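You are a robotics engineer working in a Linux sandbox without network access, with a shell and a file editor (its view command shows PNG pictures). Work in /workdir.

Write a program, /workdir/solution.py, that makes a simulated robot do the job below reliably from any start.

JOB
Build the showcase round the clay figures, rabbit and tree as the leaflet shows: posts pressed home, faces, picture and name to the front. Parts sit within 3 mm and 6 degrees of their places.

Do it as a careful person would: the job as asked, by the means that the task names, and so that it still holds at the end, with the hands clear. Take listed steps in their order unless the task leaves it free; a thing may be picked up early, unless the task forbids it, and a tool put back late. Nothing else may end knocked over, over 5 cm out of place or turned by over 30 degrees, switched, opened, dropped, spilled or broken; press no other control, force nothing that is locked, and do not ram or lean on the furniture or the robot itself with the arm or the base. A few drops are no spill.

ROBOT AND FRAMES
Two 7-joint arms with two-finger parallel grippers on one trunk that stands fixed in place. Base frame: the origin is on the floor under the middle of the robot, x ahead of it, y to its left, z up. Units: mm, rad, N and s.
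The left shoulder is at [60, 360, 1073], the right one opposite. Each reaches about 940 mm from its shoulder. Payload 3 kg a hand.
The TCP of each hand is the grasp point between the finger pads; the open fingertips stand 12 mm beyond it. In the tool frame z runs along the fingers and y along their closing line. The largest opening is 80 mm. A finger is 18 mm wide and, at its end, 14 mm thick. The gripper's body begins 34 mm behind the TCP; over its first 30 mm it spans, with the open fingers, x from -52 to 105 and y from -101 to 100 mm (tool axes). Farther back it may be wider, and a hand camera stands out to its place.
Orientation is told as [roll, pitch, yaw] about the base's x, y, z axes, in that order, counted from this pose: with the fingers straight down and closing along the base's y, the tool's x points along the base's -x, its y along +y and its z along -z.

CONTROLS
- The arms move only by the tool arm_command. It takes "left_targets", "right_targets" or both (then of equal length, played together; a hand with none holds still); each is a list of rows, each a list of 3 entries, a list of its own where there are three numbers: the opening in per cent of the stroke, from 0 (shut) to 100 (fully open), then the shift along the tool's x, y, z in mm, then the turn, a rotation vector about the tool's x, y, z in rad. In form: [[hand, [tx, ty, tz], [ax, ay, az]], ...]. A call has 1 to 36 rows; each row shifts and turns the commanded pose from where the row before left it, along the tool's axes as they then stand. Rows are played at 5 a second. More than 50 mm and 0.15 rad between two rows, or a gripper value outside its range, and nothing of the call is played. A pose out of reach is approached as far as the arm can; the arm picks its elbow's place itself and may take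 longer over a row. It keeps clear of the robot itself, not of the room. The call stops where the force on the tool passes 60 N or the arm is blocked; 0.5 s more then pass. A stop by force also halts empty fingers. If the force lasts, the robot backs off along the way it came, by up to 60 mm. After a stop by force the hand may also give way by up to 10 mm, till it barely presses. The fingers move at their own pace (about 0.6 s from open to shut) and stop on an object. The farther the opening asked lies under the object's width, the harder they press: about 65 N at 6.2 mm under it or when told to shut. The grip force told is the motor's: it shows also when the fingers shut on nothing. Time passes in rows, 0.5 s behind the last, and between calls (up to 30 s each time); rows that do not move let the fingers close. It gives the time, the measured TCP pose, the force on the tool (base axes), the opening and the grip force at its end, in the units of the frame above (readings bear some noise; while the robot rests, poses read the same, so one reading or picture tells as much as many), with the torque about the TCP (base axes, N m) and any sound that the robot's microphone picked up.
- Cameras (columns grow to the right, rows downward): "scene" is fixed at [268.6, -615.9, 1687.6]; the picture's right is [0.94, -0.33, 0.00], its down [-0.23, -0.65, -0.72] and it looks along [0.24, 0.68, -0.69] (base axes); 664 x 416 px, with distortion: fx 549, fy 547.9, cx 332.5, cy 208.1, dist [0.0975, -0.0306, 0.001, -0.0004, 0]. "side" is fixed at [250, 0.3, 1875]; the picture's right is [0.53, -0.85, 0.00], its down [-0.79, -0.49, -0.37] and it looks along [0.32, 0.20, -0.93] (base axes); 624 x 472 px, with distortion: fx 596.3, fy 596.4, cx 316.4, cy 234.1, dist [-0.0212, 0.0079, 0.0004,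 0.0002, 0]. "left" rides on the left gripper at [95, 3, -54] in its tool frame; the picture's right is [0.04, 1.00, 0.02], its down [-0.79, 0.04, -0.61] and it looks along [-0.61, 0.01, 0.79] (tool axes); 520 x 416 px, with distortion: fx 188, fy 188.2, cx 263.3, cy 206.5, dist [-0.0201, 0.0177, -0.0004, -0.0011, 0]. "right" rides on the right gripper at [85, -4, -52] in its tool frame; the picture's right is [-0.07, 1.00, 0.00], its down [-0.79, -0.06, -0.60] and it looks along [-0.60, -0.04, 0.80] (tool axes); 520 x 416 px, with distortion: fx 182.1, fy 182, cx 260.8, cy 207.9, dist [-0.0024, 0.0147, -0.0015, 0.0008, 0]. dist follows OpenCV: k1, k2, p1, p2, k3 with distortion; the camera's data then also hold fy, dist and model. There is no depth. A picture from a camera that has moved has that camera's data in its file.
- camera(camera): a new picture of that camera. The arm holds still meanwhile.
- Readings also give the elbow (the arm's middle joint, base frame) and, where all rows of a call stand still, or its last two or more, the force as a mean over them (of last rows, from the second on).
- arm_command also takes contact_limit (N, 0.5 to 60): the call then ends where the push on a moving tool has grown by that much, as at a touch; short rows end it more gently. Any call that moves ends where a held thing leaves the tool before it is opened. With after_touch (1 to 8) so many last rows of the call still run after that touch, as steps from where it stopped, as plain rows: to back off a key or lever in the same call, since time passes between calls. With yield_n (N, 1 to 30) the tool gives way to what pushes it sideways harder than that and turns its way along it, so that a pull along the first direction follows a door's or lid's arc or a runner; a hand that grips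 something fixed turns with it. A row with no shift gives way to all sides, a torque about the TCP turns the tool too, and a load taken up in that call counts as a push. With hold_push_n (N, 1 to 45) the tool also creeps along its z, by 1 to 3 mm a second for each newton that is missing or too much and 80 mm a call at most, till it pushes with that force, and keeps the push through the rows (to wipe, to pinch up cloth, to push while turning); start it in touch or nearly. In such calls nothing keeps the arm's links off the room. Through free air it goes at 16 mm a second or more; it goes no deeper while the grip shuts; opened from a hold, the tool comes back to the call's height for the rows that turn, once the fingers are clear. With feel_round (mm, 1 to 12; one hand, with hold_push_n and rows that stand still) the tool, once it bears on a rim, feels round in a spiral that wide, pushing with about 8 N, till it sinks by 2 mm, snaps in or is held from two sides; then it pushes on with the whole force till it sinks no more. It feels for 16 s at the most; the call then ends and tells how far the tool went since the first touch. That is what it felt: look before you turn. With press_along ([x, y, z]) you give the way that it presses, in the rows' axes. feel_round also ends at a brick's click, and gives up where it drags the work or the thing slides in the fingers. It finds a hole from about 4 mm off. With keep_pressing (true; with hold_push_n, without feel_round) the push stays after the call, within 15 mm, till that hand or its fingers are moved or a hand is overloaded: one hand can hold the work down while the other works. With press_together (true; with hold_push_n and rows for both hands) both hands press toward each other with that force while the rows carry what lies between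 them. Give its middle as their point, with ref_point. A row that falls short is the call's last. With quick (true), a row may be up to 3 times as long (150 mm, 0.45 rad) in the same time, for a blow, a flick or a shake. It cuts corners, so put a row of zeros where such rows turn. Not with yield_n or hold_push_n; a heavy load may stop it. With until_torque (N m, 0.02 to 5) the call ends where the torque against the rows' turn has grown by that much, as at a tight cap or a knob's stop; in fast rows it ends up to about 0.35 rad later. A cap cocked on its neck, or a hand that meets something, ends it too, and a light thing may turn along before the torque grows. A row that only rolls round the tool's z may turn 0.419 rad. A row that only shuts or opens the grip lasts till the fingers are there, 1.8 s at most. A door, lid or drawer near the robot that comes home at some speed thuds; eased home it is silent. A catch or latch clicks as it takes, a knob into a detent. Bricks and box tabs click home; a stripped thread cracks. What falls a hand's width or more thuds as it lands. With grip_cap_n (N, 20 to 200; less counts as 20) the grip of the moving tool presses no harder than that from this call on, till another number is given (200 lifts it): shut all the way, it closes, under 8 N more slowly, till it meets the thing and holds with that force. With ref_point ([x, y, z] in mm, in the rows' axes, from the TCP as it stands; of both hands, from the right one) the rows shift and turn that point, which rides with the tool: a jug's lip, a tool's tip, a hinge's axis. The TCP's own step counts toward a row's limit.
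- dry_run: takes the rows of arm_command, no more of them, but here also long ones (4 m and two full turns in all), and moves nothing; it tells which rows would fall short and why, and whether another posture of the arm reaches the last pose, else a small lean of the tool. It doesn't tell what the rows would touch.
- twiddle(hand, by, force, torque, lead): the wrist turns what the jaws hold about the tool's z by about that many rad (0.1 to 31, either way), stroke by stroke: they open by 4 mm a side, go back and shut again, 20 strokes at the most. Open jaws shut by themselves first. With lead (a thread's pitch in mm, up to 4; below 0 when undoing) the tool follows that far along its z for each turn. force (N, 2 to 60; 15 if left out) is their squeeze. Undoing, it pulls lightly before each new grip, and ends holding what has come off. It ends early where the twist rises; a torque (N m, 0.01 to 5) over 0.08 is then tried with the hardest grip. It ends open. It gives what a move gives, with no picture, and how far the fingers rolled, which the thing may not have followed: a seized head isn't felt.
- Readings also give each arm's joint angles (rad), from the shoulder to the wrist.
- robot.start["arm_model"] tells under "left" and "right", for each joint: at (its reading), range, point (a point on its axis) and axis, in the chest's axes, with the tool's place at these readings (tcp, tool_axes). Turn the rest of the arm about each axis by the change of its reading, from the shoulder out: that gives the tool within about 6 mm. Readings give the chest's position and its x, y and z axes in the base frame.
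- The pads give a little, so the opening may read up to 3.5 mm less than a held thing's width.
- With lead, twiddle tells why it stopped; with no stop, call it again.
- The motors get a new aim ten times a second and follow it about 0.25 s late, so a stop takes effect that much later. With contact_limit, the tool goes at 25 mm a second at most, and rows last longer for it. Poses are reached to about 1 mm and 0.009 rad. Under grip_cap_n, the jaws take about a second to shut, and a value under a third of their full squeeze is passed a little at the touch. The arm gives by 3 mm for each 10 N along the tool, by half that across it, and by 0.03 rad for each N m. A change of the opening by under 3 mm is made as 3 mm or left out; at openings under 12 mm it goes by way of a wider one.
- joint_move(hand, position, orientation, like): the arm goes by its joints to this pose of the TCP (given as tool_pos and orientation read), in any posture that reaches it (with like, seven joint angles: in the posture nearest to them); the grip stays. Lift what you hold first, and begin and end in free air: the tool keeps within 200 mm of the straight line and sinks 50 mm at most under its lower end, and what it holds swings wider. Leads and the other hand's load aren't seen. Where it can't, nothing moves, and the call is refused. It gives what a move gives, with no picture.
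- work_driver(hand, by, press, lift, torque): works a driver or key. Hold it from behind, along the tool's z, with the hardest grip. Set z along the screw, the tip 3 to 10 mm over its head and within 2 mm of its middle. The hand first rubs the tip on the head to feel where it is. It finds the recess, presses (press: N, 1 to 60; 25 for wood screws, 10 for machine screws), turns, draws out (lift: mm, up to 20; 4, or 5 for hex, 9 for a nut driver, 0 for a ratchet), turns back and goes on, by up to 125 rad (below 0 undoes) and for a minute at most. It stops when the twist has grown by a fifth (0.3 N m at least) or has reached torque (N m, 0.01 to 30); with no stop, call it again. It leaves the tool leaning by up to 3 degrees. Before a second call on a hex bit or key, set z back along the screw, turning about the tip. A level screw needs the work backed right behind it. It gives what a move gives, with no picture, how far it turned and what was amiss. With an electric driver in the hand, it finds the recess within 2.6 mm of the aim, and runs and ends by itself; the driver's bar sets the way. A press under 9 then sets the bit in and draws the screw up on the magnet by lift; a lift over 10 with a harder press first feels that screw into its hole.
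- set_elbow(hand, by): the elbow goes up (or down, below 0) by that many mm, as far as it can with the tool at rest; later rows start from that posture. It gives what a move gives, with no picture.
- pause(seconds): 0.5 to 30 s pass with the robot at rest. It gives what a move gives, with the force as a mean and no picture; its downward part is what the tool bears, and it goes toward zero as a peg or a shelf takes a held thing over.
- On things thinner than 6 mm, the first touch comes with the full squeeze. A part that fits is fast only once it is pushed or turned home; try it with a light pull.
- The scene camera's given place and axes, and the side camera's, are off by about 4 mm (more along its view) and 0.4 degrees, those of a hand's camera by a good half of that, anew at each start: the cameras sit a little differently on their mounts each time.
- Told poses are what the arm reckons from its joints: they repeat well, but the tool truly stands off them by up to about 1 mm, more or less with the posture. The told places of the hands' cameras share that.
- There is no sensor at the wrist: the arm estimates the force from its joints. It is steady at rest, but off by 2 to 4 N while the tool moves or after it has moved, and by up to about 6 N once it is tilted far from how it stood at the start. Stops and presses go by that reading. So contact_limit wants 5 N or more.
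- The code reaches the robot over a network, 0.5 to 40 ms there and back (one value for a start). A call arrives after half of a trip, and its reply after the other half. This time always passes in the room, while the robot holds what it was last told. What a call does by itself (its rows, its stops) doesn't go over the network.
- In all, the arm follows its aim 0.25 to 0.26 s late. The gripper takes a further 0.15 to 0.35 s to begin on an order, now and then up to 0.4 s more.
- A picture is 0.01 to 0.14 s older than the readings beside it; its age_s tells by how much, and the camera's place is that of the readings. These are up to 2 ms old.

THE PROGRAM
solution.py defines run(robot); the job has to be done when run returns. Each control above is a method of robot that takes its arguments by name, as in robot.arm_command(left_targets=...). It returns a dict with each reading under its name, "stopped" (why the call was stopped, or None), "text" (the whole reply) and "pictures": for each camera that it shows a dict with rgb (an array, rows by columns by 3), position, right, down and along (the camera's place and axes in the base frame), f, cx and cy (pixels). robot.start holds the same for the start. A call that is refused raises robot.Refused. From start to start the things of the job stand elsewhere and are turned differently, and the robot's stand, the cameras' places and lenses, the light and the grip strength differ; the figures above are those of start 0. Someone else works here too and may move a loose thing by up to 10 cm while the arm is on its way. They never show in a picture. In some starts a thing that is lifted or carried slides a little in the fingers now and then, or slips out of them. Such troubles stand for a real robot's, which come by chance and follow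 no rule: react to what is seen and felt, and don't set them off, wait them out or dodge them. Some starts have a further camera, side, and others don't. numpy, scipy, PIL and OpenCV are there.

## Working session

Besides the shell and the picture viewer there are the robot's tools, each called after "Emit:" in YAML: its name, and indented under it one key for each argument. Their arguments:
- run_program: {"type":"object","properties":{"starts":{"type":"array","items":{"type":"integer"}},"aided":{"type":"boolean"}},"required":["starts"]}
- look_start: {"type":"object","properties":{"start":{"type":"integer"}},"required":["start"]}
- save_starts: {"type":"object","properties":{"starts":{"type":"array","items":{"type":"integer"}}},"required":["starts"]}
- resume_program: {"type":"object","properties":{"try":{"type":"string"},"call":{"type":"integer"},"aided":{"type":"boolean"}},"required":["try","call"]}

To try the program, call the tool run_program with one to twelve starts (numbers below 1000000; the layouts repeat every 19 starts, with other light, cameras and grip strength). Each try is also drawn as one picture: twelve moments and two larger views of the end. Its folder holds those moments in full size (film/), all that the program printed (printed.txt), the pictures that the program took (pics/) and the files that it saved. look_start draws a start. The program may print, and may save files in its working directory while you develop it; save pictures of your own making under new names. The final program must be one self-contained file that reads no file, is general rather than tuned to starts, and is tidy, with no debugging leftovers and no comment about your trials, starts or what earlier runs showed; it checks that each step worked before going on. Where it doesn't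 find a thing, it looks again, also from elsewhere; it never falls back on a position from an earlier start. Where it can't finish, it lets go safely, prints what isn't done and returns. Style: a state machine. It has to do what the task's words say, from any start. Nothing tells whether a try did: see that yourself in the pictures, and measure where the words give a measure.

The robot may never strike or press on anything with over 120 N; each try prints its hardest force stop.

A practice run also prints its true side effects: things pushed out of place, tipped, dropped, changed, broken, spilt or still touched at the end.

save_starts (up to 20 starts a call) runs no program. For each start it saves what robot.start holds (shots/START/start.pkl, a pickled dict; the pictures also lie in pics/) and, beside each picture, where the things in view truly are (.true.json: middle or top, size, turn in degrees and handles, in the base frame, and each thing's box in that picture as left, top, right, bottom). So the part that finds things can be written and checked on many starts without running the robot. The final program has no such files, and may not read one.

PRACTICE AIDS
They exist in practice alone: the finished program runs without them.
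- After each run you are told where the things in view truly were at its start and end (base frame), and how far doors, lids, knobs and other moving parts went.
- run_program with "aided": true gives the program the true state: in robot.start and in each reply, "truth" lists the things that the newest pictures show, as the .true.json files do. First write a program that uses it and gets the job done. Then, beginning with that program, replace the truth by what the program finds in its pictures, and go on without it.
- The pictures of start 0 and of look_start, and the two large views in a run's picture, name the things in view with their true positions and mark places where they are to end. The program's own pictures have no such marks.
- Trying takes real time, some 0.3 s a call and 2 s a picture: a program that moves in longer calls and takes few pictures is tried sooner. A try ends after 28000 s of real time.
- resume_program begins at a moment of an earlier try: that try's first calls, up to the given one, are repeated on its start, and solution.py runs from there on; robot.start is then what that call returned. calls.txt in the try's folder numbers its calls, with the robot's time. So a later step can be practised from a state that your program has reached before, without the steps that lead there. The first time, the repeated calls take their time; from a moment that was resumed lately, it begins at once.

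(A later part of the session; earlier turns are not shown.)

```bash
cd /workdir && cat src/70_parts*
```

```text
# ---------------------------------------------------------------- the things of the job

NO_SHIFT = np.zeros((1, 3))
PITCHES = np.arange(-7, 6) * 0.15
STEEP_PITCHES = np.r_[-1.1, math.pi / 2 + np.arange(-7, 7) * 0.115, -math.pi / 2 + np.arange(-7, 4) * 0.115]


def spaced(reach, step):
    count = int(reach / step)
    return np.arange(-count, count + 1) * step


def turns(count, full=2 * math.pi):
    return np.arange(count) * full / count


def level_shifts(reach, step):
    return np.array([(x, y, 0) for x in spaced(reach, step) for y in spaced(reach, step)])


def tilt_of(frame):
    return math.acos(np.clip(frame.axes[2, 2], -1, 1))


def stood_up(frame):
    return Frame(frame.origin, turn(-lean_toward(frame.axes[:, 2])) @ frame.axes, frame.scale)


class Thing:
    """How a thing looks and how it is handled. frame is where it was last seen, in the board's frame."""

    bulk = []  # upright prisms round it: half width, half depth, radius of the corners, top
    foot = 0.0  # how far it reaches under its origin
    nest = None  # the solid that it may stand in, and its origin's height there
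    grid, blur = 4.0, 2.5  # a search's step in mm and the width of its edges in pixels
    sure = 0.4  # the score from which it counts as seen
    spread = (3, 3, 2, 0.01, 0.01, 0.1)  # how far a fit may shift and turn it
    play = (2, 0.3, 2, 0.004, 0.05, 0.004)  # how far it may shift and turn in the fingers, in the tool's axes
    side = "right"  # the half of the board where it is looked for first
    sights = (0.3, -1.0)  # the left hand's yaws for a close look at it
    symmetry = 1  # in how many ways round it fits its place
    leeway = 5.0, 0.06  # how far it may seem shifted and turned from its place
    entry, give = 7.0, 3.0  # how deep it goes into its place, and how much of that may seem to be missing
    squeeze, push = FIRM, 7.0  # the forces with which it is held and set in
    sway = 0.0  # the lean in the fingers that need not be made good
    snaps, hides = False, True  # whether it clicks home, and whether it hides what is behind or under it
    recline = 0.0, 0.0  # its middle's height and its slope when it lies
    most_raised, most_rolled = 8.0, 0.3  # how far over its middle, and how aslant, it can be gripped when it lies
    loose = True  # whether it stands where someone may shift it
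    standoff = 0.0  # how far the hand draws back from its place to pass the lid's rim
    guided = False  # whether it is surely in its place once it has gone all the way in

    def __init__(self, name, place=(0, 0, 0), yaw=0.0):
        self.name, self.home = name, LEVEL.child(place, yaw)
        self.frame, self.built, self.clicked = None, False, False
        self.fallen, self.toppled = False, False  # whether it may have fallen since it was last set down, or ever
        self.facing = 0.0  # how clearly the pictures so far have shown that the frame has it the right way round

    def lose(self):
        self.fallen, self.toppled, self.facing = True, True, 0.0

    @property
    def height(self):
        return self.bulk[-1][3]

    @property
    def lying(self):
        return tilt_of(self.frame) > 0.8

    @property
    def pitches(self):
        """A thing that lies is taken at such a slant that the hand can stand it up."""
        return STEEP_PITCHES if self.lying else PITCHES

    def hull(self):
        return np.vstack([box_points((-w - r, -d - r, -self.foot), (w + r, d + r, top), 20) for w, d, r, top in self.bulk])

    def middle(self, frame):
        return frame.to_base((0, 0, (self.height - self.foot) / 2))

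    def solids(self, frame):
        if tilt_of(frame) > 0.3:
            hull = frame.to_base(self.hull()).astype(np.float32)
            middle, (width, depth), angle = cv2.minAreaRect(hull[:, :2].copy())
            return [(*middle, math.radians(angle), width / 2, depth / 2, 0, hull[:, 2].max())]
        tops = [frame.to_base((0, 0, top)) for *_, top in self.bulk]
        return [(*top[:2], frame.yaw, *shape[:3], top[2]) for top, shape in zip(tops, self.bulk)]

    def edges(self, eye):
        """Its edge models as it looks from the eye, in its own axes, by the mix of colours in which they show."""
        raise NotImplementedError

    def grasps(self, scale):
        raise NotImplementedError

    def fits_hand(self, grasp, scale):
        return gap_to(held_by(grasp, scale).to_local(BODY_POINTS * (1, 0, 1)), self.solids(LEVEL)) > 5

    def low_grasps(self, ground, scale):
        """Its grasps when it lies: from above and clear of the ground; if need be with less play, or from one side."""
        for grasp in self.grasps(scale):
            tool = as_gripped(self.frame, grasp).carry(held_by(grasp, scale).inverse())
            if tool.axes[2, 2] > -0.6 or abs(tool.axes[2, 1]) > self.most_rolled:
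                continue
            tight, wide = grasp.width + 5, min(grasp.width + 35, STROKE)
            aside = (wide - tight) / 2 / scale * tool.axes[:, 1] * (1, 1, 0)
            upward = (UP - tool.axes[2, 1] * tool.axes[:, 1]) @ self.frame.axes / (1 - tool.axes[2, 1] ** 2)
            for opening, side, cost in ((grasp.opening, 0, 0.0), (tight, 0, 3.0), (wide, 1, 6.0), (wide, -1, 6.0)):
                tips = tool.to_base(np.vstack([finger_points(opening), finger_points(tight)])) + side * aside
                rise = np.clip(np.max(top_under(tips, ground, 2) + 1.0 - tips[:, 2]), 0, self.most_raised)
                yield grasp._replace(point=grasp.point + rise * upward, opening=opening, drag=side * aside,
                                     cost=grasp.cost + cost + rise / 5)

    def stances(self):
        """The ways in which it may stand on a spot."""
        return [LEVEL.child((0, 0, self.foot))]

    def falls(self):
        """The ways in which it may lie on a spot after a fall."""
        return []

    def laid(self, heading, roll=0.0):
        """Its frame when it lies with its middle over the origin; at roll 0 it is on its back."""
        height, slope = self.recline
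        axes = turn_z(heading) @ turn([slope - math.pi / 2, 0, 0]) @ turn_z(roll)
        return Frame(height * UP - axes @ self.middle(LEVEL), axes)

    def twins(self, frame):
        """The frames in which it looks much the same."""
        return []

    def sources(self):
        return [(0.0, self.frame if self.fallen and tilt_of(self.frame) > 0.06 else stood_up(self.frame))]

    def goals(self, plinth):
        return [(0.0, plinth.carry(self.home).child((0, 0, 0), yaw)) for yaw in turns(self.symmetry)]

    def stands(self):
        """The ways in which it may be stood up on a spot, to be taken anew."""
        return []

    def beds(self):
        """The ways in which it may be laid down on a spot, the same side up as it lies now."""
        return [self.laid(heading, math.atan2(*-self.frame.axes[2, :2])) for heading in turns(8)]

    def moved_to(self, frame):
        other = copy.copy(self)
        other.frame = frame
        return other

    def at_home(self, plinth, lenience):
        off = plinth.carry(self.home).sees(self.frame)
        turned = max(abs(wrap(off.yaw, 2 * math.pi / self.symmetry)), tilt_of(off))
        return np.linalg.norm(off.origin) < self.leeway[0] and turned < self.leeway[1] + lenience

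    def views(self, frame, shots):
        return {shot.filtered(mix): rows for shot in shots for mix, rows in self.edges(frame.to_local(shot.place)).items()}

    def edge_score(self, frame, shots, shifts=NO_SHIFT, coarse=False):
        votes, count = np.sum([edge_votes(shot, frame.edges(rows), shifts, self.blur if coarse else 1.3)
                               for shot, rows in self.views(frame, shots).items()], 0)
        return votes / (count + 12)

    def score(self, frame, shots, shifts=NO_SHIFT, coarse=False):
        """How well the shots show it at each shift from the frame."""
        return self.edge_score(frame, shots, shifts, coarse)

    def judged(self, frame, shots):
        """How surely the shots show it at the frame, and that frame."""
        return self.edge_score(frame, shots)[0], frame

    def best_of(self, frames, shots, shifts, coarse=False, judge=None):
        scores = np.array([(judge or self.score)(frame, shots, shifts, coarse) for frame in frames])
        which, where = np.unravel_index(np.argmax(scores), scores.shape)
        return scores[which, where], frames[which].shifted(shifts[where])

    def fit(self, frame, shots, spread, about=None, reaches=(4, 3, 2)):
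        """The frame that lays its edges on those in the shots."""
        about, change = about or frame.child((0, 0, self.height / 2)), np.zeros(6)
        for reach in reaches:
            views = self.views(frame.nudged(about, change), shots)
            change = fit_edges(list(views), lambda x, shot: frame.nudged(about, x).edges(views[shot]),
                               change, spread, (reach,), prior=np.zeros(6)).x
        return frame.nudged(about, change)

    def measure(self, frame, shots):
        """Its exact frame from a rough one, both in the base frame, with the score."""
        turned = [frame.child((0, 0, 0), yaw) for yaw in (-0.06, 0, 0.06)]
        return self.judged(self.fit(self.best_of(turned, shots, level_shifts(6, 1.5))[1], shots, self.spread), shots)

    def measure_fallen(self, frame, shots):
        """The same where it may lie at any height and slant."""
        ways = np.vstack([np.zeros(6), np.eye(6)[3:], -np.eye(6)[3:]])
        for step, angle in ((4.0, 0.2), (2.5, 0.12), (1.6, 0.08), (1.0, 0.04)):
            about = Frame(self.middle(frame), frame.axes)
            frames = [frame.nudged(about, angle * way) for way in ways] + self.twins(frame)
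            shifts = np.array(list(itertools.product(spaced(3.1 * step, step), repeat=3)))
            frame = self.best_of(frames, shots, shifts, coarse=step > 2)[1]
        fits = [self.fit(start, shots, (3, 3, 3, 0.06, 0.06, 0.06)) for start in [frame] + self.twins(frame)[:1]]
        return self.judged(self.best_of(fits, shots, NO_SHIFT)[1], shots)

    def oriented(self, frame, shots):
        """The frame, turned the way round that the shots show."""
        return frame

    def measure_held(self, held, shot):
        """Its frame in the tool's axes; it is taken to have slid only where that fits the picture clearly better."""
        frame = shot.tool.carry(held)
        swung = [frame.nudged(shot.tool, np.array([0, 0, 0, 0, swing, 0])) for swing in spaced(0.2, 0.025)]
        slid = self.best_of(swung, [shot], np.outer(np.arange(-4, 32), -UP), judge=self.edge_score)[1]
        fits = [self.fit(start, [shot], self.play, shot.tool, (5, 3, 2)) for start in (frame, slid)]
        scores = [self.edge_score(fit, [shot])[0] for fit in fits]
        return max(scores), shot.tool.sees(fits[int(scores[1] > scores[0] + 0.06)])

    def matches(self, board, shots, tiles, fallen):
        """The scores and frames of the best matches on the tiles, each of which is an array of spots on the board."""
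        stances, measure = (self.falls(), self.measure_fallen) if fallen else (self.stances(), self.measure)
        peaks = [self.best_of([board.child(spots[0]).carry(stance) for stance in stances], shots,
                              board.to_base(spots) - board.to_base(spots[0]), coarse=True) for spots in tiles if stances]
        peaks.sort(key=lambda peak: -peak[0])
        return [measure(frame, shots) for score, frame in peaks[:8] if score > 0.7 * peaks[0][0]]


class Figure(Thing):
    side, entry, squeeze, push, sway, recline = "left", 5.0, GENTLE, 6.0, 0.15, (14.0, -0.1)
    spread, play = (3, 3, 0.3, 0.002, 0.002, 0.15), (1.5, 1, 1, 0.05, 0.08, 0.04)
    sights, leeway = (0.5, -0.3, -1.3, -2.5), (2.8, 0.06)
    holds = []  # where it is gripped, with its width there; all but the first only serve when it lies

    def __init__(self, name):
        super().__init__(name, (*SEATS[name], PLINTH_TOP - self.entry))

    def edges(self, eye):
        return {PLAIN: figure_outline(self.name, eye)}

    def score(self, frame, shots, shifts=NO_SHIFT, coarse=False):
        odds, shown = np.sum([figure_odds(self.name, frame, shot, shifts, 4.0 if coarse else 1.2) for shot in shots], 0)
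        return odds / (shown + (600 if coarse else 200))

    def judged(self, frame, shots):
        """Both its outline and its colours have to fit."""
        return min(self.edge_score(frame, shots)[0], 0.7 * self.score(frame, shots)[0]), frame

    def measure(self, frame, shots):
        frame = self.best_of([frame], shots, level_shifts(10, 2), coarse=True)[1]
        turned = [frame.child((0, 0, 0), yaw) for yaw in turns(24 // self.symmetry)]
        return self.judged(self.fit(self.best_of(turned, shots, level_shifts(4, 1))[1], shots, self.spread), shots)

    def falls(self):
        return [self.laid(heading, roll) for heading in turns(12) for roll in turns(2 if self.symmetry == 1 else 1)]

    def twins(self, frame):
        return [frame.child((0, 0, 0), yaw) for yaw in turns(12 // self.symmetry)[1:]]

    def grasps(self, scale):
        return [Grasp(point, yaw, pitch, width * scale, width * scale + 10, rank)
                for rank, (point, width) in enumerate(self.holds if self.lying else self.holds[:1])
                for yaw in turns(48) for pitch in self.pitches]

    def stands(self):
        return [LEVEL.child((0, 0, 0), yaw) for yaw in turns(12)]

    def goals(self, plinth):
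        """Where there is no room to seat it facing the front, it is seated as nearly so as can be, and taken anew."""
        seat = plinth.carry(self.home)
        return super().goals(plinth) + [(6 + abs(wrap(yaw)), seat.child((0, 0, 0), yaw)) for yaw in turns(12)[1:]]


class Doll(Figure):
    bulk = [(0, 0, 16, 45), (0, 0, 14, 66), (0, 0, 10, 72), (0, 0, 6, 80)]
    holds = [((0, 0.5, 61), 26.5), ((0, 0, 27), 28.0), ((0, 0, 5), 30.0)]


class Rabbit(Figure):
    bulk = [(0, 0, 15, 8), (0, 0, 12, 36), (0, 0, 8, 50)]
    holds = [((0, 0, 5), 30.0)]

    def grasps(self, scale):
        """It sits steadiest when taken by the sides of its body; by its head or from front to back it may turn."""
        return [Grasp((0, y, tips_over(floor, pitch, scale)) - 4 * math.sin(pitch) * turn_z(yaw)[:, 1], yaw, pitch,
                      width * scale, width * scale + 10, cost + 2.5 * abs(math.sin(yaw)))
                for y, floor, width, cost in ((0.3, 7.5, 20.0, 0.0), (-3.6, 22.0, 15.5, 4.0))
                for yaw in turns(48) for pitch in self.pitches] + (super().grasps(scale) if self.lying else [])


class Tree(Figure):
    bulk = [(0, 0, 20, 36), (0, 0, 17, 52), (0, 0, 12, 70), (0, 0, 9, 78), (0, 0, 5, 85)]
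    holds = [((0, 0, 60), 30.5), ((0, 0, 31), 39.0), ((0, 0, 5), 30.0)]
    symmetry, sights, leeway = 24, Thing.sights, (2.8, 0.14)


class Post(Thing):
    """Its origin is at its shoulder, over the tenon."""

    bulk = [(8, 8, 0, 100), (0, 0, 3, 108)]
    foot, nest, entry, symmetry, push, snaps = 10.0, (POST_RACK, 14), 10.0, 4, 15.0, True
    grid, blur, sure, leeway, loose = 1.5, 1.3, 0.5, (9.0, 0.3), False
    most_raised, most_rolled, recline = 13.0, 0.72, (8.0, 0.0)

    @staticmethod
    def edges(eye):
        rows = []
        for yaw in turns(4):
            side = LEVEL.child((0, 0, 0), yaw)
            x, y, z = side.to_local(eye)
            face = [np.zeros((0, 9))]
            for s in (-1, 1):
                if y < -8 or z > 100:
                    face.append(line((2 * s, -8, 100), (8 * s, -8, 100), 2, trim=0.35))
                if -y - 8 > 0.4 * abs(x):
                    face += [line((2 * s, -8, 0), (2 * s, -8, 100), 12, (-s, 0, 0), 0.04),
                             line((2 * s, -8, 0), (8 * s, -8, 0), 2, trim=0.4)]
                if y < -8 and s * x < 8:
                    face.append(line((8 * s, -8, 0), (8 * s, -8, 100), 12, trim=0.04))
            rows.append(side.edges(np.vstack(face)))
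        return {PLAIN: np.vstack(rows)}

    def judged(self, frame, shots):
        """Where it has fallen, its dark grooves have to show in their own right."""
        votes, count = np.sum([edge_votes(shot, frame.edges(rows[rows[:, 6:].any(1)]), NO_SHIFT, 1.3)
                               for shot, rows in self.views(frame, shots).items()], 0)[:, 0]
        return min(self.edge_score(frame, shots)[0], votes / (count + 12) if self.fallen else 1.0), frame

    def stances(self):
        return [LEVEL.child((0, 0, self.foot), yaw) for yaw in spaced(0.5 * self.fallen, 0.5)]

    def falls(self):
        """It may lie flat or lean on something."""
        leant = [LEVEL.child((0, 0, 8), heading).child((0, 0, 0), 0, (lean, 0))
                 for lean, count in ((0.25, 8), (0.55, 12), (0.9, 16), (1.25, 20)) for heading in turns(count)]
        return ([self.laid(heading) for heading in turns(30, math.pi)]
                + [frame.shifted(-self.middle(frame) * (1, 1, 0)) for frame in leant])

    def twins(self, frame):
        return [frame.child((0, 0, 100), 0, (math.pi, 0))]

    def oriented(self, frame, shots):
        """Where it lies, the brass pin tells its top."""
        def yellow(way):
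            pin = way.to_base([(x, y, z) for x in (-1, 1) for y in (-1, 1) for z in (103, 105, 107)])
            return sum(np.sum(np.sort(-tint(shot.sample(shot.project(pin)))[:, 1])[-6:]) for shot in shots)

        return max([frame, *self.twins(frame)], key=yellow) if tilt_of(frame) > 0.3 else frame

    def beds(self):
        roll = math.atan2(*-self.frame.axes[2, :2])
        return [self.laid(heading, roll - wrap(roll, math.pi / 2)) for heading in turns(8)]

    def grasps(self, scale):
        heights = [(78, 0.0), (90, 0.6), (55, 1.0)] + [(32, 1.5), (12, 2.5)] * self.lying
        return [Grasp((0, 0, z), yaw, pitch, 16 * scale, 16 * scale + 11, cost + 12 * abs(spin), spin=spin)
                for z, cost in heights for yaw in turns(4) for pitch in self.pitches for spin in spaced(0.3 * self.lying, 0.15)]


class Slab(Thing):
    """A flat part that stands on its edge, with its length along x and its front, if it has one, toward -y."""

    sights = (0.4, -0.3, -1.2)

    def outline(self, eye):
        length, thickness, _, height = self.bulk[0]
        rows = box_outline((2 * length, 2 * thickness, height), eye, height / 14)
        return rows[(rows[:, 2] > 0.1) | (np.abs(rows[:, 0]) > length - 9)]

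    def faces(self, frame, shots, reach, heights):
        """For each shot that shows a face well: 1 for the front or -1 for the back, and its tints at the heights."""
        x, z = np.meshgrid(np.linspace(-reach, reach, 40), heights)
        for shot in shots:
            way = unit(frame.to_local(shot.place) - (0, 0, z.mean()))[1]
            pixels = shot.project(frame.to_base(np.stack([x, np.full(x.shape, np.sign(way) * self.bulk[0][1]), z], -1)))
            if abs(way) > 0.25 and shot.shows(pixels).all():
                yield -np.sign(way), tint(shot.sample(pixels)) - tint(shot.tone)

    def frontness(self, frame, shots):
        """Above zero where the shots say that the frame has it the right way round."""
        return 0.0

    def ways_round(self, frame):
        return [frame, frame.child((0, 0, 0), math.pi)]

    def oriented(self, frame, shots):
        ways = self.ways_round(frame)
        fronts = [self.frontness(way, shots) + self.facing * (way is frame) for way in ways]
        self.facing = min(max(fronts), 0.3)
        return ways[np.argmax(fronts)]


class Pane(Slab):
    nest, side, entry, symmetry, sure = (PANE_RACK, 3), "left", 100.0, 2, 0.3
    spread, give = (3, 3, 1, 0.06, 0.003, 0.05), 16.0
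    hides, guided, loose = False, True, False

    def __init__(self, name, length, place, yaw=0.0):
        super().__init__(name, (*place, PLINTH_TOP), yaw)
        self.bulk = [(length / 2, 1.5, 0, 98)]

    def edges(self, eye):
        return {GLASS: self.outline(eye)}

    def stances(self):
        return [LEVEL.child((0, 0, 0), 0, (lean, 0)) for lean in (-0.07, 0, 0.07)]

    def blueness(self, frame, shots):
        sky = [np.median(face[..., 1] - face[..., 0]) for _, face in self.faces(frame, shots, 40, (42, 50))]
        return min(sky, default=0.0)

    def measure(self, frame, shots):
        """It scores nothing where a pane of the other length fits better, or where it is painted and should not be."""
        score, frame = super().measure(frame, shots)
        other = Pane("other pane", 230 - 2 * self.bulk[0][0], (0, 0))
        rival = other.best_of([frame], shots, np.outer(spaced(25, 25), frame.axes[:, 0]) * frame.scale)[0]
        return score * (score > rival and (self.blueness(frame, shots) > 0.3) == self.hides), frame

    def measure_held(self, held, shot):
        """The hand's camera sees it only edge on."""
        return 0.0, held

    def sources(self):
        """It has some play in the rack; fingers that lean farther than that right it as it comes out."""
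        def leant(lean):
            play = np.clip(lean, -0.07, 0.07)
            top = stood_up(self.frame).child((0, 0, 0), 0, (play, 0)).child((0, 0, 90), 0, (lean - play, 0))
            return top.child((0, 0, -90))

        return [(5 * abs(lean), leant(lean)) for lean in spaced(0.43, 0.07)]

    def goals(self, plinth):
        """Where the posts are in the fingers' way, it is left to slide the last bit."""
        return [(short / 2, goal.shifted(short * UP)) for _, goal in super().goals(plinth) for short in (0, 6, 12)]

    def grasps(self, scale):
        return [Grasp((x, 0, 90), yaw, pitch, 3.0, 20.0, abs(x) / 25) for x in spaced(self.bulk[0][0] - 20, 12.5)
                for yaw in (-math.pi / 2, math.pi / 2) for pitch in PITCHES]


class Backdrop(Pane):
    hides, symmetry = True, 1

    def frontness(self, frame, shots):
        """The front has a yellow sun in its blue; the back is plain."""
        return sum(side * (np.ptp(face[..., 1].mean(0)) - 0.35) for side, face in self.faces(frame, shots, 55, (74, 77, 80)))


class Lid(Thing):
    bulk = [(85, 60, 0, 6), (0, 0, 11, 25)]
    entry, symmetry, grid, blur, hides = 8.0, 2, 6.0, 4.0, False
    play = (2, 0.5, 1, 0.01, 0.03, 0.05)
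    nest = ((*PAD[:5], 30, 0), PAD[6])

    def solids(self, frame):
        """Once it is on the case, there is room under its rim."""
        (x, y, yaw, width, depth, *rest), knob = super().solids(frame)
        return [(x, y, yaw, width, depth - 8 * self.built, *rest), knob]

    def edges(self, eye):
        knob = ring(0, 0, 24.5, 10.8, 30, 1)
        knob[knob[:, :2] @ eye[:2] > 10.8 ** 2, 2] = 14.5
        holes = [ring(x, y - 10, 6, 2.85, 6) for x, y in HOLES]
        return {PLAIN: np.vstack([oblong(0, 0, 6, 170, 120, (12, 9)), *holes]), BRASS: knob}

    def stances(self):
        return [LEVEL.child((0, 0, 0), yaw) for yaw in turns(30, math.pi)]

    falls = stances

    def grasps(self, scale):
        return [Grasp((0, 0, 22), yaw, pitch, 21 * scale, 40.0, 2 * abs(math.sin(yaw)))
                for yaw in turns(24) for pitch in spaced(0.3, 0.15)]


class Plate(Slab):
    bulk = [(30, 2, 0, 26)]
    nest, grid, blur, leeway, recline = (HOLDER, 3), 3.0, 2.0, (7.5, 0.15), (2.0, 0.0)
    sights, standoff, most_raised, inverted = (0.0, -1.2, -2.9), 18.0, 16.5, False

    def edges(self, eye):
        return {BRASS: self.outline(eye)}

    def views(self, frame, shots):
        """Where it lies flat, its upper face also stands out brightly."""
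        face = LEVEL.child((0, 2 * np.sign(frame.axes[2, 1]), 13), 0, (math.pi / 2, 0))
        rim = face.edges(oblong(0, 0, 0, 60, 26, (30, 14), -1))
        return super().views(frame, shots) | {shot: rim for shot in shots if abs(frame.axes[2, 1]) > 0.8}

    def stances(self):
        return [LEVEL.child((0, 0, 0), yaw) for yaw in turns(18, math.pi)]

    def falls(self):
        return [self.laid(heading) for heading in turns(18, math.pi)]

    def frontness(self, frame, shots):
        """The name makes a band in the upper part of the front darker than the rest."""
        weights = np.array([0.5, -0.25, -0.25, -0.25, -0.25, 0.5])
        faces = self.faces(frame, shots, 22, (9.5, 14, 15, 16, 17, 22.5))
        return sum(side * (max(weights @ face[..., 2].mean(1), 0) - 0.04) for side, face in faces)

    def ways_round(self, frame):
        on_head = super().ways_round(frame.child((0, 0, self.height), 0, (0, math.pi)))
        return super().ways_round(frame) + on_head * self.toppled

    def oriented(self, frame, shots):
        """Where it stands on its head, that is noted, and the frame is still an upright one."""
        frame = super().oriented(frame, shots)
        self.inverted = tilt_of(frame) > 2.5
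        self.facing *= not self.inverted
        return frame.child((0, 0, self.height), 0, (0, math.pi)) if self.inverted else frame

    def grasps(self, scale):
        """It is taken by its ends; where it lies, it may also be taken by its long edges."""
        ways = [(self.entry + 0.5, pitch) for pitch in (*PITCHES[PITCHES < 0.5], 0.75, 0.8)]
        if self.lying:
            ways = [(0.5, pitch) for pitch in STEEP_PITCHES]
        return ([Grasp((0, y, tips_over(floor, pitch, scale)), yaw, pitch, 60 * scale, 60 * scale + 14, abs(y) / 4)
                 for y in (0, -3) for yaw in turns(2) for floor, pitch in ways]
                + [Grasp((x, 0, 13), yaw, pitch, 26 * scale, 26 * scale + 12, abs(x) / 8, roll)
                   for x in spaced(20, 10) for roll in (-math.pi / 2, math.pi / 2) for yaw in turns(2)
                   for pitch in (1.0, 1.3, 1.57, 1.85) if self.lying])

    def goals(self, plinth):
        """The hand can only set it in from the front, so it may have to be turned and stood on the pad first.

        From its head it is leant back on the pad, so that it comes to lie there with the name up."""
        stands = [(15 + abs(yaw), LEVEL.child((PAD[0] + 5, PAD[1] - 15, PAD[6]), yaw)) for yaw in spaced(3.1, 0.25)]
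        if self.inverted:
            return [(abs(abs(stand.yaw) - 2), stand.child((0, 0, 1), 0, (-0.45, 0))) for _, stand in stands]
        return super().goals(plinth) + stands


class Plinth(Thing):
    bulk = [(90, 75, 0, PLINTH_TOP)]
    spread, grid, blur, sure = (3, 3, 0.5, 0.002, 0.002, 0.03), 2.0, 1.5, 0.38

    def __init__(self, parts):
        super().__init__("plinth")
        self.parts, self.frame = parts, LEVEL

    def edges(self, eye):
        """Its holes, as far as they are still open and in sight, and the posts that stand in it."""
        built = [part for part in self.parts if part.built]
        solids = [TABLE] + [solid for part in built for solid in part.solids(part.home)]
        posts = [part.home.edges(part.edges(part.home.to_local(eye))[PLAIN]) for part in built if isinstance(part, Post)]
        rows = np.vstack([PLINTH_EDGES[top_under(PLINTH_EDGES, solids, 2.5) < 0], *posts])
        opaque = [solid for part in built if part.hides for solid in part.solids(part.home)]
        return {PLAIN: rows[in_sight(rows[:, :3], eye, [TABLE] + opaque)]}

    def measure(self, frame, shots):
        """It is taken to have slid far only where that fits the pictures clearly better."""
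        near, far = self.fit(frame, shots, self.spread), super().measure(frame, shots)
        score = self.score(near, shots)[0]
        return far if far[0] > max(score + 0.1, 0.5) else (score, near)

    def stances(self):
        return [LEVEL.child((0, 0, 0), self.frame.yaw + yaw) for yaw in spaced(0.4, 0.04)]


def leaflet():
    """The parts, step by step."""
    return [[Rabbit("rabbit"), Tree("tree")],
            [Doll("pink figure"), Doll("purple figure")],
            [Post("post", (*hole, PLINTH_TOP)) for hole in HOLES],
            [Backdrop("backdrop", 140, (0, 60))],
            [Pane("narrow pane", 90, (x, 10), math.pi / 2) for x in (75, -75)],
            [Pane("wide pane", 140, (0, -40))],
            [Lid("lid", (0, 10, PLINTH_TOP + 100))],
            [Plate("name plate", (*SLOT, PLINTH_TOP - Plate.entry))]]
```

```bash
cd /workdir && cat src/80_bench* && cat dev/t48.py && cat dev/trace.py && cat dev/tr.sh
```

```text
# ---------------------------------------------------------------- moving and looking about the board

# Where the left hand looks from, with its yaw; the right hand's lookouts are their mirror images.
LOOKOUTS = [(-180, 20, 0.0), (-50, -50, 0.0), (-20, 90, -1.5), (-270, -20, 0.0)]
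NO_PLAN = 100.0, None


class Bench:
    """Knows what stands where, and takes the working hand over it."""

    def __init__(self, robot, parts):
        self.arms = {side: Arm(robot, side) for side in ("right", "left")}
        self.arm = self.arms["right"]
        self.parts, self.plinth, self.stock = parts, Plinth(parts), list(STOCK)
        self.load, self.held = None, None

    def frame_of(self, thing):
        return self.plinth.frame.carry(thing.home) if thing.built else thing.frame

    def things(self, but=None):
        """The solids of all things whose place is known."""
        known = [thing for thing in [self.plinth, *self.parts] if thing.frame and thing not in (but, self.load)]
        return [solid for thing in known for solid in thing.solids(self.frame_of(thing))]

    def solids(self, but=None):
        return GROUND + KEEP_OFF + self.stock + self.things(but)

    def on_plinth(self, place):
        return beside(place[None], self.plinth.solids(self.plinth.frame))[0, 0] < 0

    def depth_at(self, part, frame):
        """How deep the part stands in a seat, a groove or a rack at this frame."""
        sunk = top_under(frame.origin[None], GROUND)[0] - frame.origin[2] + part.foot
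        return self.arm.board.scale * (part.entry if self.on_plinth(frame.origin) else sunk) * (tilt_of(frame) < 0.8)

    def note(self, thing, frame):
        """Takes a thing's frame from the working hand's base frame; a rack's place that it fills is no longer a guess."""
        thing.frame = self.arm.board.sees(frame)
        if thing is self.plinth:
            thing.frame = LEVEL.child(thing.frame.origin * (1, 1, 0), thing.frame.yaw)
        self.stock = [solid for solid in self.stock if np.linalg.norm(thing.frame.origin[:2] - solid[:2]) > 14]

    def rise_for(self, pose, margin, floor=0.0):
        """How far the hand has to rise from the pose till it, with its load or with any opening, is over everything."""
        arm = self.arm
        if self.load:
            points = np.vstack([hand_points(arm.opening), self.held.to_base(self.load.hull())])
        else:
            points = hand_points(0, STROKE / 2, STROKE)
        points = arm.board.to_local(frame_of(pose).to_base(points))
        tops = np.maximum(top_under(points, self.solids(), margin), floor)
        leaflet_gap = arm.leaflet.to_local(points) @ LEAFLET_NORMAL
        return arm.board.scale * max(np.max(tops + margin - points[:, 2]), np.max(margin - leaflet_gap) / LEAFLET_NORMAL[2])

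    def lifted_clear(self, pose, margin):
        return self.arm.within_reach(shifted(pose, max(self.rise_for(pose, margin), 0) * UP), 8.0)

    def travel(self, pose, settle=2):
        """Goes straight up, across and straight down to the pose."""
        arm = self.arm
        floor = 90.0 if np.linalg.norm(pose[:2] - arm.aim[:2]) > 40 else 0.0
        way = np.linspace(arm.aim, pose, 20)
        height = max(step[2] + self.rise_for(step, 16, floor) for step in way) + (14 if self.load else 0)
        ends = [arm.within_reach(at_height(end, max(height, end[2])), 3.0) for end in (arm.aim, pose)]
        arm.move(ends[0], ends[0], ends[1], ends[1], pose, settle=settle)

    def park(self):
        self.travel(self.arm.rest, settle=0)

    def use(self, arm):
        if arm is not self.arm or arm.cramped():
            self.park()
            self.arm = arm
        if arm.cramped():
            arm.unwind()

    def look_from(self, place, yaw):
        arm = self.arm
        arm.asked = STROKE
        pose = view_pose(arm, arm.board, place, yaw)
        pose[3] = np.clip(pose[3], arm.easy_yaw(pose) - 2.4, arm.easy_yaw(pose) + 2.4)
        self.travel(self.lifted_clear(pose, 17))
        return arm.look()

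    def close_shots(self, thing):
        if thing.fallen:
            top = np.r_[thing.middle(thing.frame)[:2], 115]
            return [self.look_from(top, self.arm.sign * yaw) for yaw in Figure.sights]
        top = thing.frame.to_base((0, 0, thing.height)) + 36 * UP
        return [self.look_from(top, self.arm.sign * yaw) for yaw in thing.sights]

    def weighed(self, thing, score, frame):
        """The match, with a lower score where the thing would lie sunk in the board or the table."""
        axis = self.arm.board.to_local(frame.to_base(np.outer((0.1, 0.5, 0.9), thing.height * UP)))
        sunk = np.min(axis[:, 2] - top_under(axis, [TABLE, BOARD], -4)) < thing.recline[0] / 2 - 2.5
        return score * (0.7 if sunk and tilt_of(frame) > 0.8 else 1.0), frame

    def measured(self, thing, frame, shots):
        measure = thing.measure_fallen if thing.fallen and thing.falls() else thing.measure
        return measure(self.arm.board.carry(frame), shots)

    def accept(self, thing, match, shots, strictness=1.0):
        """Notes the match if it is good enough, and tells whether it is."""
        seen = match[0] > strictness * thing.sure
        if seen:
            self.note(thing, thing.oriented(match[1], shots))
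        return seen

    def confirm(self, thing, frame, shots, strictness=1.0):
        """Measures the thing near the frame; tells whether the shots show it there."""
        return self.accept(thing, self.measured(thing, frame, shots), shots, strictness)

    def tiles(self, thing, near, reach, barred, fallen):
        """The free spots round a place, tile by tile, each at the height at which the thing would rest there."""
        plinth = [] if thing is self.plinth else self.plinth.solids(self.plinth.frame)
        taken = KEEP_OFF + barred + [solid for solid in self.things(thing) if not (thing.fallen and solid in plinth)]
        for middle in level_shifts(reach, 40) + (*near[:2], 0):
            spots = middle + level_shifts(21, max(thing.grid, 3.0 * fallen))
            spots[:, 2] = top_under(spots, GROUND + plinth, 6)
            if thing.nest and not fallen:
                spots[beside(spots, thing.nest[:1])[0] < 0, 2] = thing.nest[1] - thing.foot
            spots = spots[np.all(beside(spots, taken if plinth else KEEP_OFF) > 4, 0) & (np.abs(spots[:, 1]) < 195)]
            if len(spots):
                yield spots

    def search(self, thing, shots, near, reach, barred):
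        """The score and frame of the best match near a place, standing or, if need be, lying."""
        board = self.arm.board
        for other in self.parts:
            if other.name == thing.name and other is not thing and other.frame and other.hides:
                shots = [shot.without(board.carry(self.frame_of(other)).to_base(other.hull())) for shot in shots]
        matches = [match for lying in {False, thing.fallen}
                   for match in thing.matches(board, shots, self.tiles(thing, near, reach, barred, lying), lying)]
        thing.facing = 0.0
        return max(matches, key=lambda match: match[0], default=(0.0, None))

    def scan(self, things, barred):
        """Looks from one lookout after another till all the things are clearly seen; each gets its likeliest frame."""
        best = dict.fromkeys(things, 0.0)
        for arm in sorted(self.arms.values(), key=lambda arm: arm.side != things[0].side):
            self.use(arm)
            for x, y, yaw in LOOKOUTS:
                shots = [self.look_from((arm.sign * x + aside, y, 200), arm.sign * yaw) for aside in (-30, 30)]
                best = {thing: score for thing, score in best.items()
                        if thing.fallen or not (thing.frame and self.confirm(thing, thing.frame, shots))}
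                for thing in list(best):
                    score, frame = self.search(thing, shots, (arm.sign * x, y), 165, barred)
                    if self.accept(thing, (score, frame), shots):
                        del best[thing]
                    elif score > max(best[thing], 0.6 * thing.sure):
                        best[thing], thing.frame = score, arm.board.sees(frame)
                if not best:
                    return

    def locate(self, part, shots):
        """Measures the part where it was last seen, or near there; tells whether it was found."""
        match = self.weighed(part, *self.measured(part, part.frame, shots))
        if part.fallen or match[0] <= part.sure:
            score, frame = self.search(part, shots, part.middle(part.frame), 0, [])
            if frame:
                match = max(match, self.weighed(part, score, frame), key=lambda each: each[0])
        return self.accept(part, match, shots, 1.1 if part.fallen else 1.0)

    def inspect(self, part):
        """Measures the part, and the figures beside it, from close by; tells whether it is there."""
        self.use(min(self.arms.values(), key=lambda arm: arm.sign * part.frame.origin[0] - 120 * (arm is self.arm)))
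        shots = self.close_shots(part)
        if not self.locate(part, shots):
            return False
        for other in self.parts:
            if isinstance(other, Figure) and other is not part and other.frame and not other.built:
                if np.linalg.norm(other.frame.origin - part.frame.origin) < 120:
                    self.confirm(other, other.frame, shots)
        return True

    def in_the_open(self, part, stances):
        """The part in each stance on each of the open spots where it has room."""
        solids = self.solids(part)
        for spot, stance in itertools.product(OPEN_SPOTS, stances):
            hull = stance.shifted(spot).to_base(part.hull())
            if top_under(hull, solids, 6).max() <= spot[2] and beside(hull, [TABLE]).max() < 0:
                yield stance.shifted(spot)

    def plans_to(self, part, goals, solids):
        scale = self.arm.board.scale
        arms = sorted(self.arms.values(), key=lambda arm: arm is not self.arm)
        grasps = part.low_grasps([solid for solid in solids if solid[6] < 25], scale) if part.lying else part.grasps(scale)
        return ranked_plans(arms, [grasp for grasp in grasps if part.fits_hand(grasp, scale)], part.sources(), goals, solids)

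    def plans(self, part):
        """The ways to take the part on; where it lies hemmed in, it is first laid where it can be stood up from."""
        @functools.cache
        def leads_on(frame):
            return tilt_of(frame) < 0.8 or next(self.plans_to(part.moved_to(frame), goals, solids), NO_PLAN)[0] < 35

        if not part.frame:
            return iter(())
        solids, goals, beds = self.solids(part), part.goals(self.plinth.frame), []
        if part.lying:
            goals += [(12, stand) for stand in self.in_the_open(part, part.stands())]
            beds = [(20 + 2 * drop, bed.shifted(drop * UP)) for bed in self.in_the_open(part, part.beds()) for drop in (0, 5)]
        return (match for match in self.plans_to(part, goals + beds, solids) if leads_on(match[1].goal))

    def easiest(self, parts):
        """The part that, together with the next one after it, takes the least strain; one that lies goes first."""
        def effort(part):
            first = next(self.plans(part), NO_PLAN)[0]
            part.built = True
            second = min(next(self.plans(other), NO_PLAN)[0] for other in parts if other is not part)
            part.built = False
            return 1.2 * first + second - 15 * (first < NO_PLAN[0] and part.lying)

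        return min(parts, key=effort) if len(parts) > 1 else parts[0]
# in-hand fits at align, started from the as-gripped frame
import sys; sys.path.insert(0,'/workdir/dev')
from vlib import *
import os
F_='/workdir/dev/held_all.pkl'
if not os.path.exists(F_):
    out=[]
    for run in sorted(os.listdir('/workdir/runs')):
        if run[:3] not in ('019','022','023'): continue
        R=Run(run); parts=sum(leaflet(),[]); lift=None
        for d in R.info:
            if 'look_at_load' not in d['tag']: continue
            st=R.state(d['call']); p=parts[st['part']]
            if isinstance(p,Pane): continue
            o=dict(run=run,call=d['call'],part=st['part'],held=st['held'],grasp=st['grasp'],pic=R.pic(d),d=d,truth=R.log[d['call']][2].get('truth'),tone=R.make(d).tone)
            if st['state']=='lift': lift=o
            else:
                S=R.notes['states']; i=[n for n,x in enumerate(S) if x is st][0]
                o['calls']=S[i+2]['call']-S[i+1]['call'] if S[i+1]['state']=='insert' else -1; o['used']=S[i+1]['held']; out.append((lift,o))
    pickle.dump(out,open(F_,'wb'))
D=pickle.load(open(F_,'rb')); parts=sum(leaflet(),[])
def mk(o):
    d=o['d']; sh=Shot(o['pic'],d['fix']); sh.free=np.unpackbits(d['free'])[:sh.free.size].reshape(sh.free.shape); sh.tool=Frame(*d['tool']); sh.tone=o['tone']; return sh
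if __name__=='__main__':
  E=[]
  for l,o in D:
    p=parts[o['part']]
    if not isinstance(p,Post) or abs(o['grasp'][2])>0.8: continue
    H=Frame(*l['held']); foot=lambda F:(F.to_base((0,0,-10))-H.to_base((0,0,-10)))[0]
    sh=mk(o); p.play=Thing.play; a=foot(p.measure_held(H,sh)[1]); p.play=(1,0.3,2,0.004,0.008,0.004); b=foot(p.measure_held(H,sh)[1]); u=foot(Frame(*o['used']))
    E.append((u,a,b,o['calls']))
    if max(abs(u),abs(a))>1.0 or o['calls']>4: print(o['run'][9:],o['call'],'p%.2f used %.1f fresh %.1f tight %.1f calls %d'%(o['grasp'][2],u,a,b,o['calls']))
  E=np.array(E); g=E[:,3]<=4; print(len(E),g.sum(),E[g].mean(0),E[g].std(0))


# tracing of the job's states and measurements, with the truth beside them when aided
KEY = {'pink figure': 'pink clay', 'purple figure': 'purple clay', 'rabbit': 'clay rabbit', 'tree': 'clay tree', 'narrow pane': 'narrow clear', 'wide pane': 'wide clear'}
JOB = [None]
def _f(f): return '(%.1f %.1f %.1f) y%.1f t%.1f' % (*f.origin, np.degrees(f.yaw), np.degrees(tilt_of(f)))
def _true(thing, base):
    A = JOB[0].bench.arm
    for name, kw, r in LOG[::-1]:
        if name == 'camera':
            T = [t for t in r.get('truth') or [] if KEY.get(thing.name, thing.name) in t['name']]
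            if not T: return ''
            t = min(T, key=lambda t: np.linalg.norm(np.array(t['centre'][:2]) - thing.middle(base)[:2]))
            c = A.board.to_local([*t['centre'][:2], t['foot_top_z'][0]])
            if t['tilt'] > 20: return ' | LIES t%d err %s' % (t['tilt'], np.round(thing.middle(base) - t['centre'], 1))
            return ' | true (%.1f %.1f %.1f) y%.0f t%d' % (*c, np.degrees(wrap(np.radians(t['yaw']) - A.board.yaw)), t['tilt'])
    return ''
TRACE = open('trace.txt', 'w')
def _p(*a): print('#%d' % len(LOG), *a, file=TRACE, flush=True)
_print = print
def print(*a, **k):
    _print(*a, **k)
    if 'file' not in k: _print('#%d' % len(LOG), '!!', *a, file=TRACE, flush=True)
def _wrap_state(name):
    old = getattr(Job, name)
    def state(self):
        JOB[0] = self; A = self.bench.arm
        NOTES.setdefault('states', []).append(dict(call=len(LOG), state=name, part=self.part and self.bench.parts.index(self.part), arm=A.side, held=_fr(self.bench.held), plinth=_fr(self.bench.plinth.frame),
            frames=[_fr(p.frame) for p in self.bench.parts], built=[p.built for p in self.bench.parts], stock=list(self.bench.stock), grasp=self.plan and tuple(self.plan.grasp), goal=_fr(self.goal)))
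        _p(name.upper(), self.part.name if self.part and name == 'inspect' else '', 't=%.0f' % A.reply['time'] if name == 'inspect' else '')
        out = old(self); A = self.bench.arm
        if name == 'survey':
            for a in self.bench.arms.values(): _p('  ', a.side, a.board.origin, '%.2f %.4f' % (np.degrees(a.board.yaw), a.board.scale), a.fix * [1, 1, 1, 1e3, 1e3, 1e3], 'leaflet', _f(a.leaflet))
        if name == 'choose' and out == self.approach:
            a, g, s, t = self.plan; H = held_by(g, a.board.scale); S = self.bench.solids(self.part); P = [a.holding(H, f) for f in (s, t)]
            _p('   plan', a.side, g.point, 'yaw %.0f pitch %.2f' % (np.degrees(g.yaw), g.pitch), 'goal', _f(t), 'room', np.array([clearance(a, p, g.opening, S) for p in P]), 'slack', np.array([a.slack(p) for p in P]).round(), 'twist', np.array([p[3] - a.easy_yaw(p) for p in P]))
        if name in ('grip', 'lift', 'carry'): _p('   opening %.1f of %.1f force %.0f' % (A.opening, self.plan.grasp.width, A.reply[A.side + '_grip_force']))
        return out
    setattr(Job, name, state)
for _n, _v in list(vars(Job).items()):
    if callable(_v) and _v.__code__.co_argcount == 1 and _n not in ('run', 'in_hand', 'look_at_load', 'let_go', 'goal_frame', 'push_home'): _wrap_state(_n)
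_DEPTH = [0]
def _wrap_measure(cls, which):
    old = getattr(cls, which)
    def measure(self, frame, shots):
        _DEPTH[0] += 1
        try: score, out = old(self, frame, shots)
        finally: _DEPTH[0] -= 1
        names = [f.name for f in traceback.extract_stack()[:-1]]
        if not _DEPTH[0] and 'search' not in names:
            B = JOB[0].bench.arm.board
            extra = ' front %.2f' % self.frontness(out, shots) if isinstance(self, (Backdrop, Plate)) else ''
            if isinstance(self, Pane): extra += ' blue %.2f' % self.blueness(out, shots)
            _p('  ', which.split('_')[-1], self.name, len(shots), 's%.2f' % score, _f(B.sees(out)), 'd%.1f' % np.linalg.norm(out.origin - frame.origin) + extra + _true(self, out))
        return score, out
    setattr(cls, which, measure)
def _wrap_held(cls):
    old = cls.measure_held
    def measure_held(self, held, *a):
        score, out = old(self, held, *a); A = JOB[0].bench.arm; d = out.carry(held.inverse()); F = frame_of(A.pose).carry(out)
        _p('   held', self.name, 's%.2f' % score, 'shift', d.origin, 'turn', np.degrees(cv2.Rodrigues(d.axes)[0].ravel()), _f(A.board.sees(F)) + _true(self, F))
        return score, out
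    cls.measure_held = measure_held
def _all(c): return [c] + [x for s in c.__subclasses__() for x in _all(s)]
for _c in _all(Thing):
    for _w in ('measure', 'measure_fallen'):
        if _w in vars(_c): _wrap_measure(_c, _w)
    if 'measure_held' in vars(_c): _wrap_held(_c)
_search = Bench.search
def _logged_search(self, thing, *a):
    t0 = time.process_time(); s, f = _search(self, thing, *a)
    _p('   search', thing.name, 's%.2f' % s, f and _f(self.arm.board.sees(f)), 'cpu %.0f' % (time.process_time() - t0) + (_true(thing, f) if f else ''))
    return s, f
_take = Arm.take
def _logged_take(self, reply):
    self.reply = reply; self.force = np.array(reply[self.side + '_contact_force']); _take(self, reply)
Arm.take = _logged_take
_can = Arm.can_follow
def _logged_can(self, poses):
    ok = _can(self, poses)
    if not ok: _p('   dry', self.side, self.joints, LOG[-1][2]['text'][:150])
    return ok
Arm.can_follow = _logged_can
_unwind = Arm.unwind
def _logged_unwind(self):
    q = self.joints; _unwind(self); _p('   unwind', self.side, q, self.joints)
Arm.unwind = _logged_unwind
Bench.search = _logged_search
_play = Arm.play
def _logged_play(self, path, **options):
    out = _play(self, path, **options); J = JOB[0]
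    if out or self.reply.get('heard') or ('contact_limit' in options and J.bench.load and path[-1][2] < path[0][2]):
        h = 'h%.2f' % (self.pose[2] - self.holding(J.bench.held, J.goal_frame())[2]) if J.bench.load else ''
        _p('     play', options.get('contact_limit'), h, self.board.to_local(self.pose[:3]) if self.board else '', 'F', self.force, 'g', self.opening, self.reply.get('heard') or '', (out or '')[:17 if 'as much as was asked' in (out or '') else 200])
    return out
Arm.play = _logged_play
#!/bin/bash
# tr.sh START FROM TO [grep -v pattern]
d=$(ls -d /workdir/runs/*_start$1 | tail -1); [ -d /workdir/runs/$1 ] && d=/workdir/runs/$1
awk -v a=$2 -v b=$3 '{n=substr($1,2)+0; if(n>=a&&n<=b) print}' $d/trace.txt | grep -v -E "^#[0-9]+ (CHOOSE|NEXT_PART|CARRY|INSERT|RELEASE|GRIP|LIFT|ALIGN|APPROACH|CHECK|PRESS)|${4:-xxxx}" | sed -e 's/  */ /g' -e 's/stopped in row/stop/' | cut -c1-150
```

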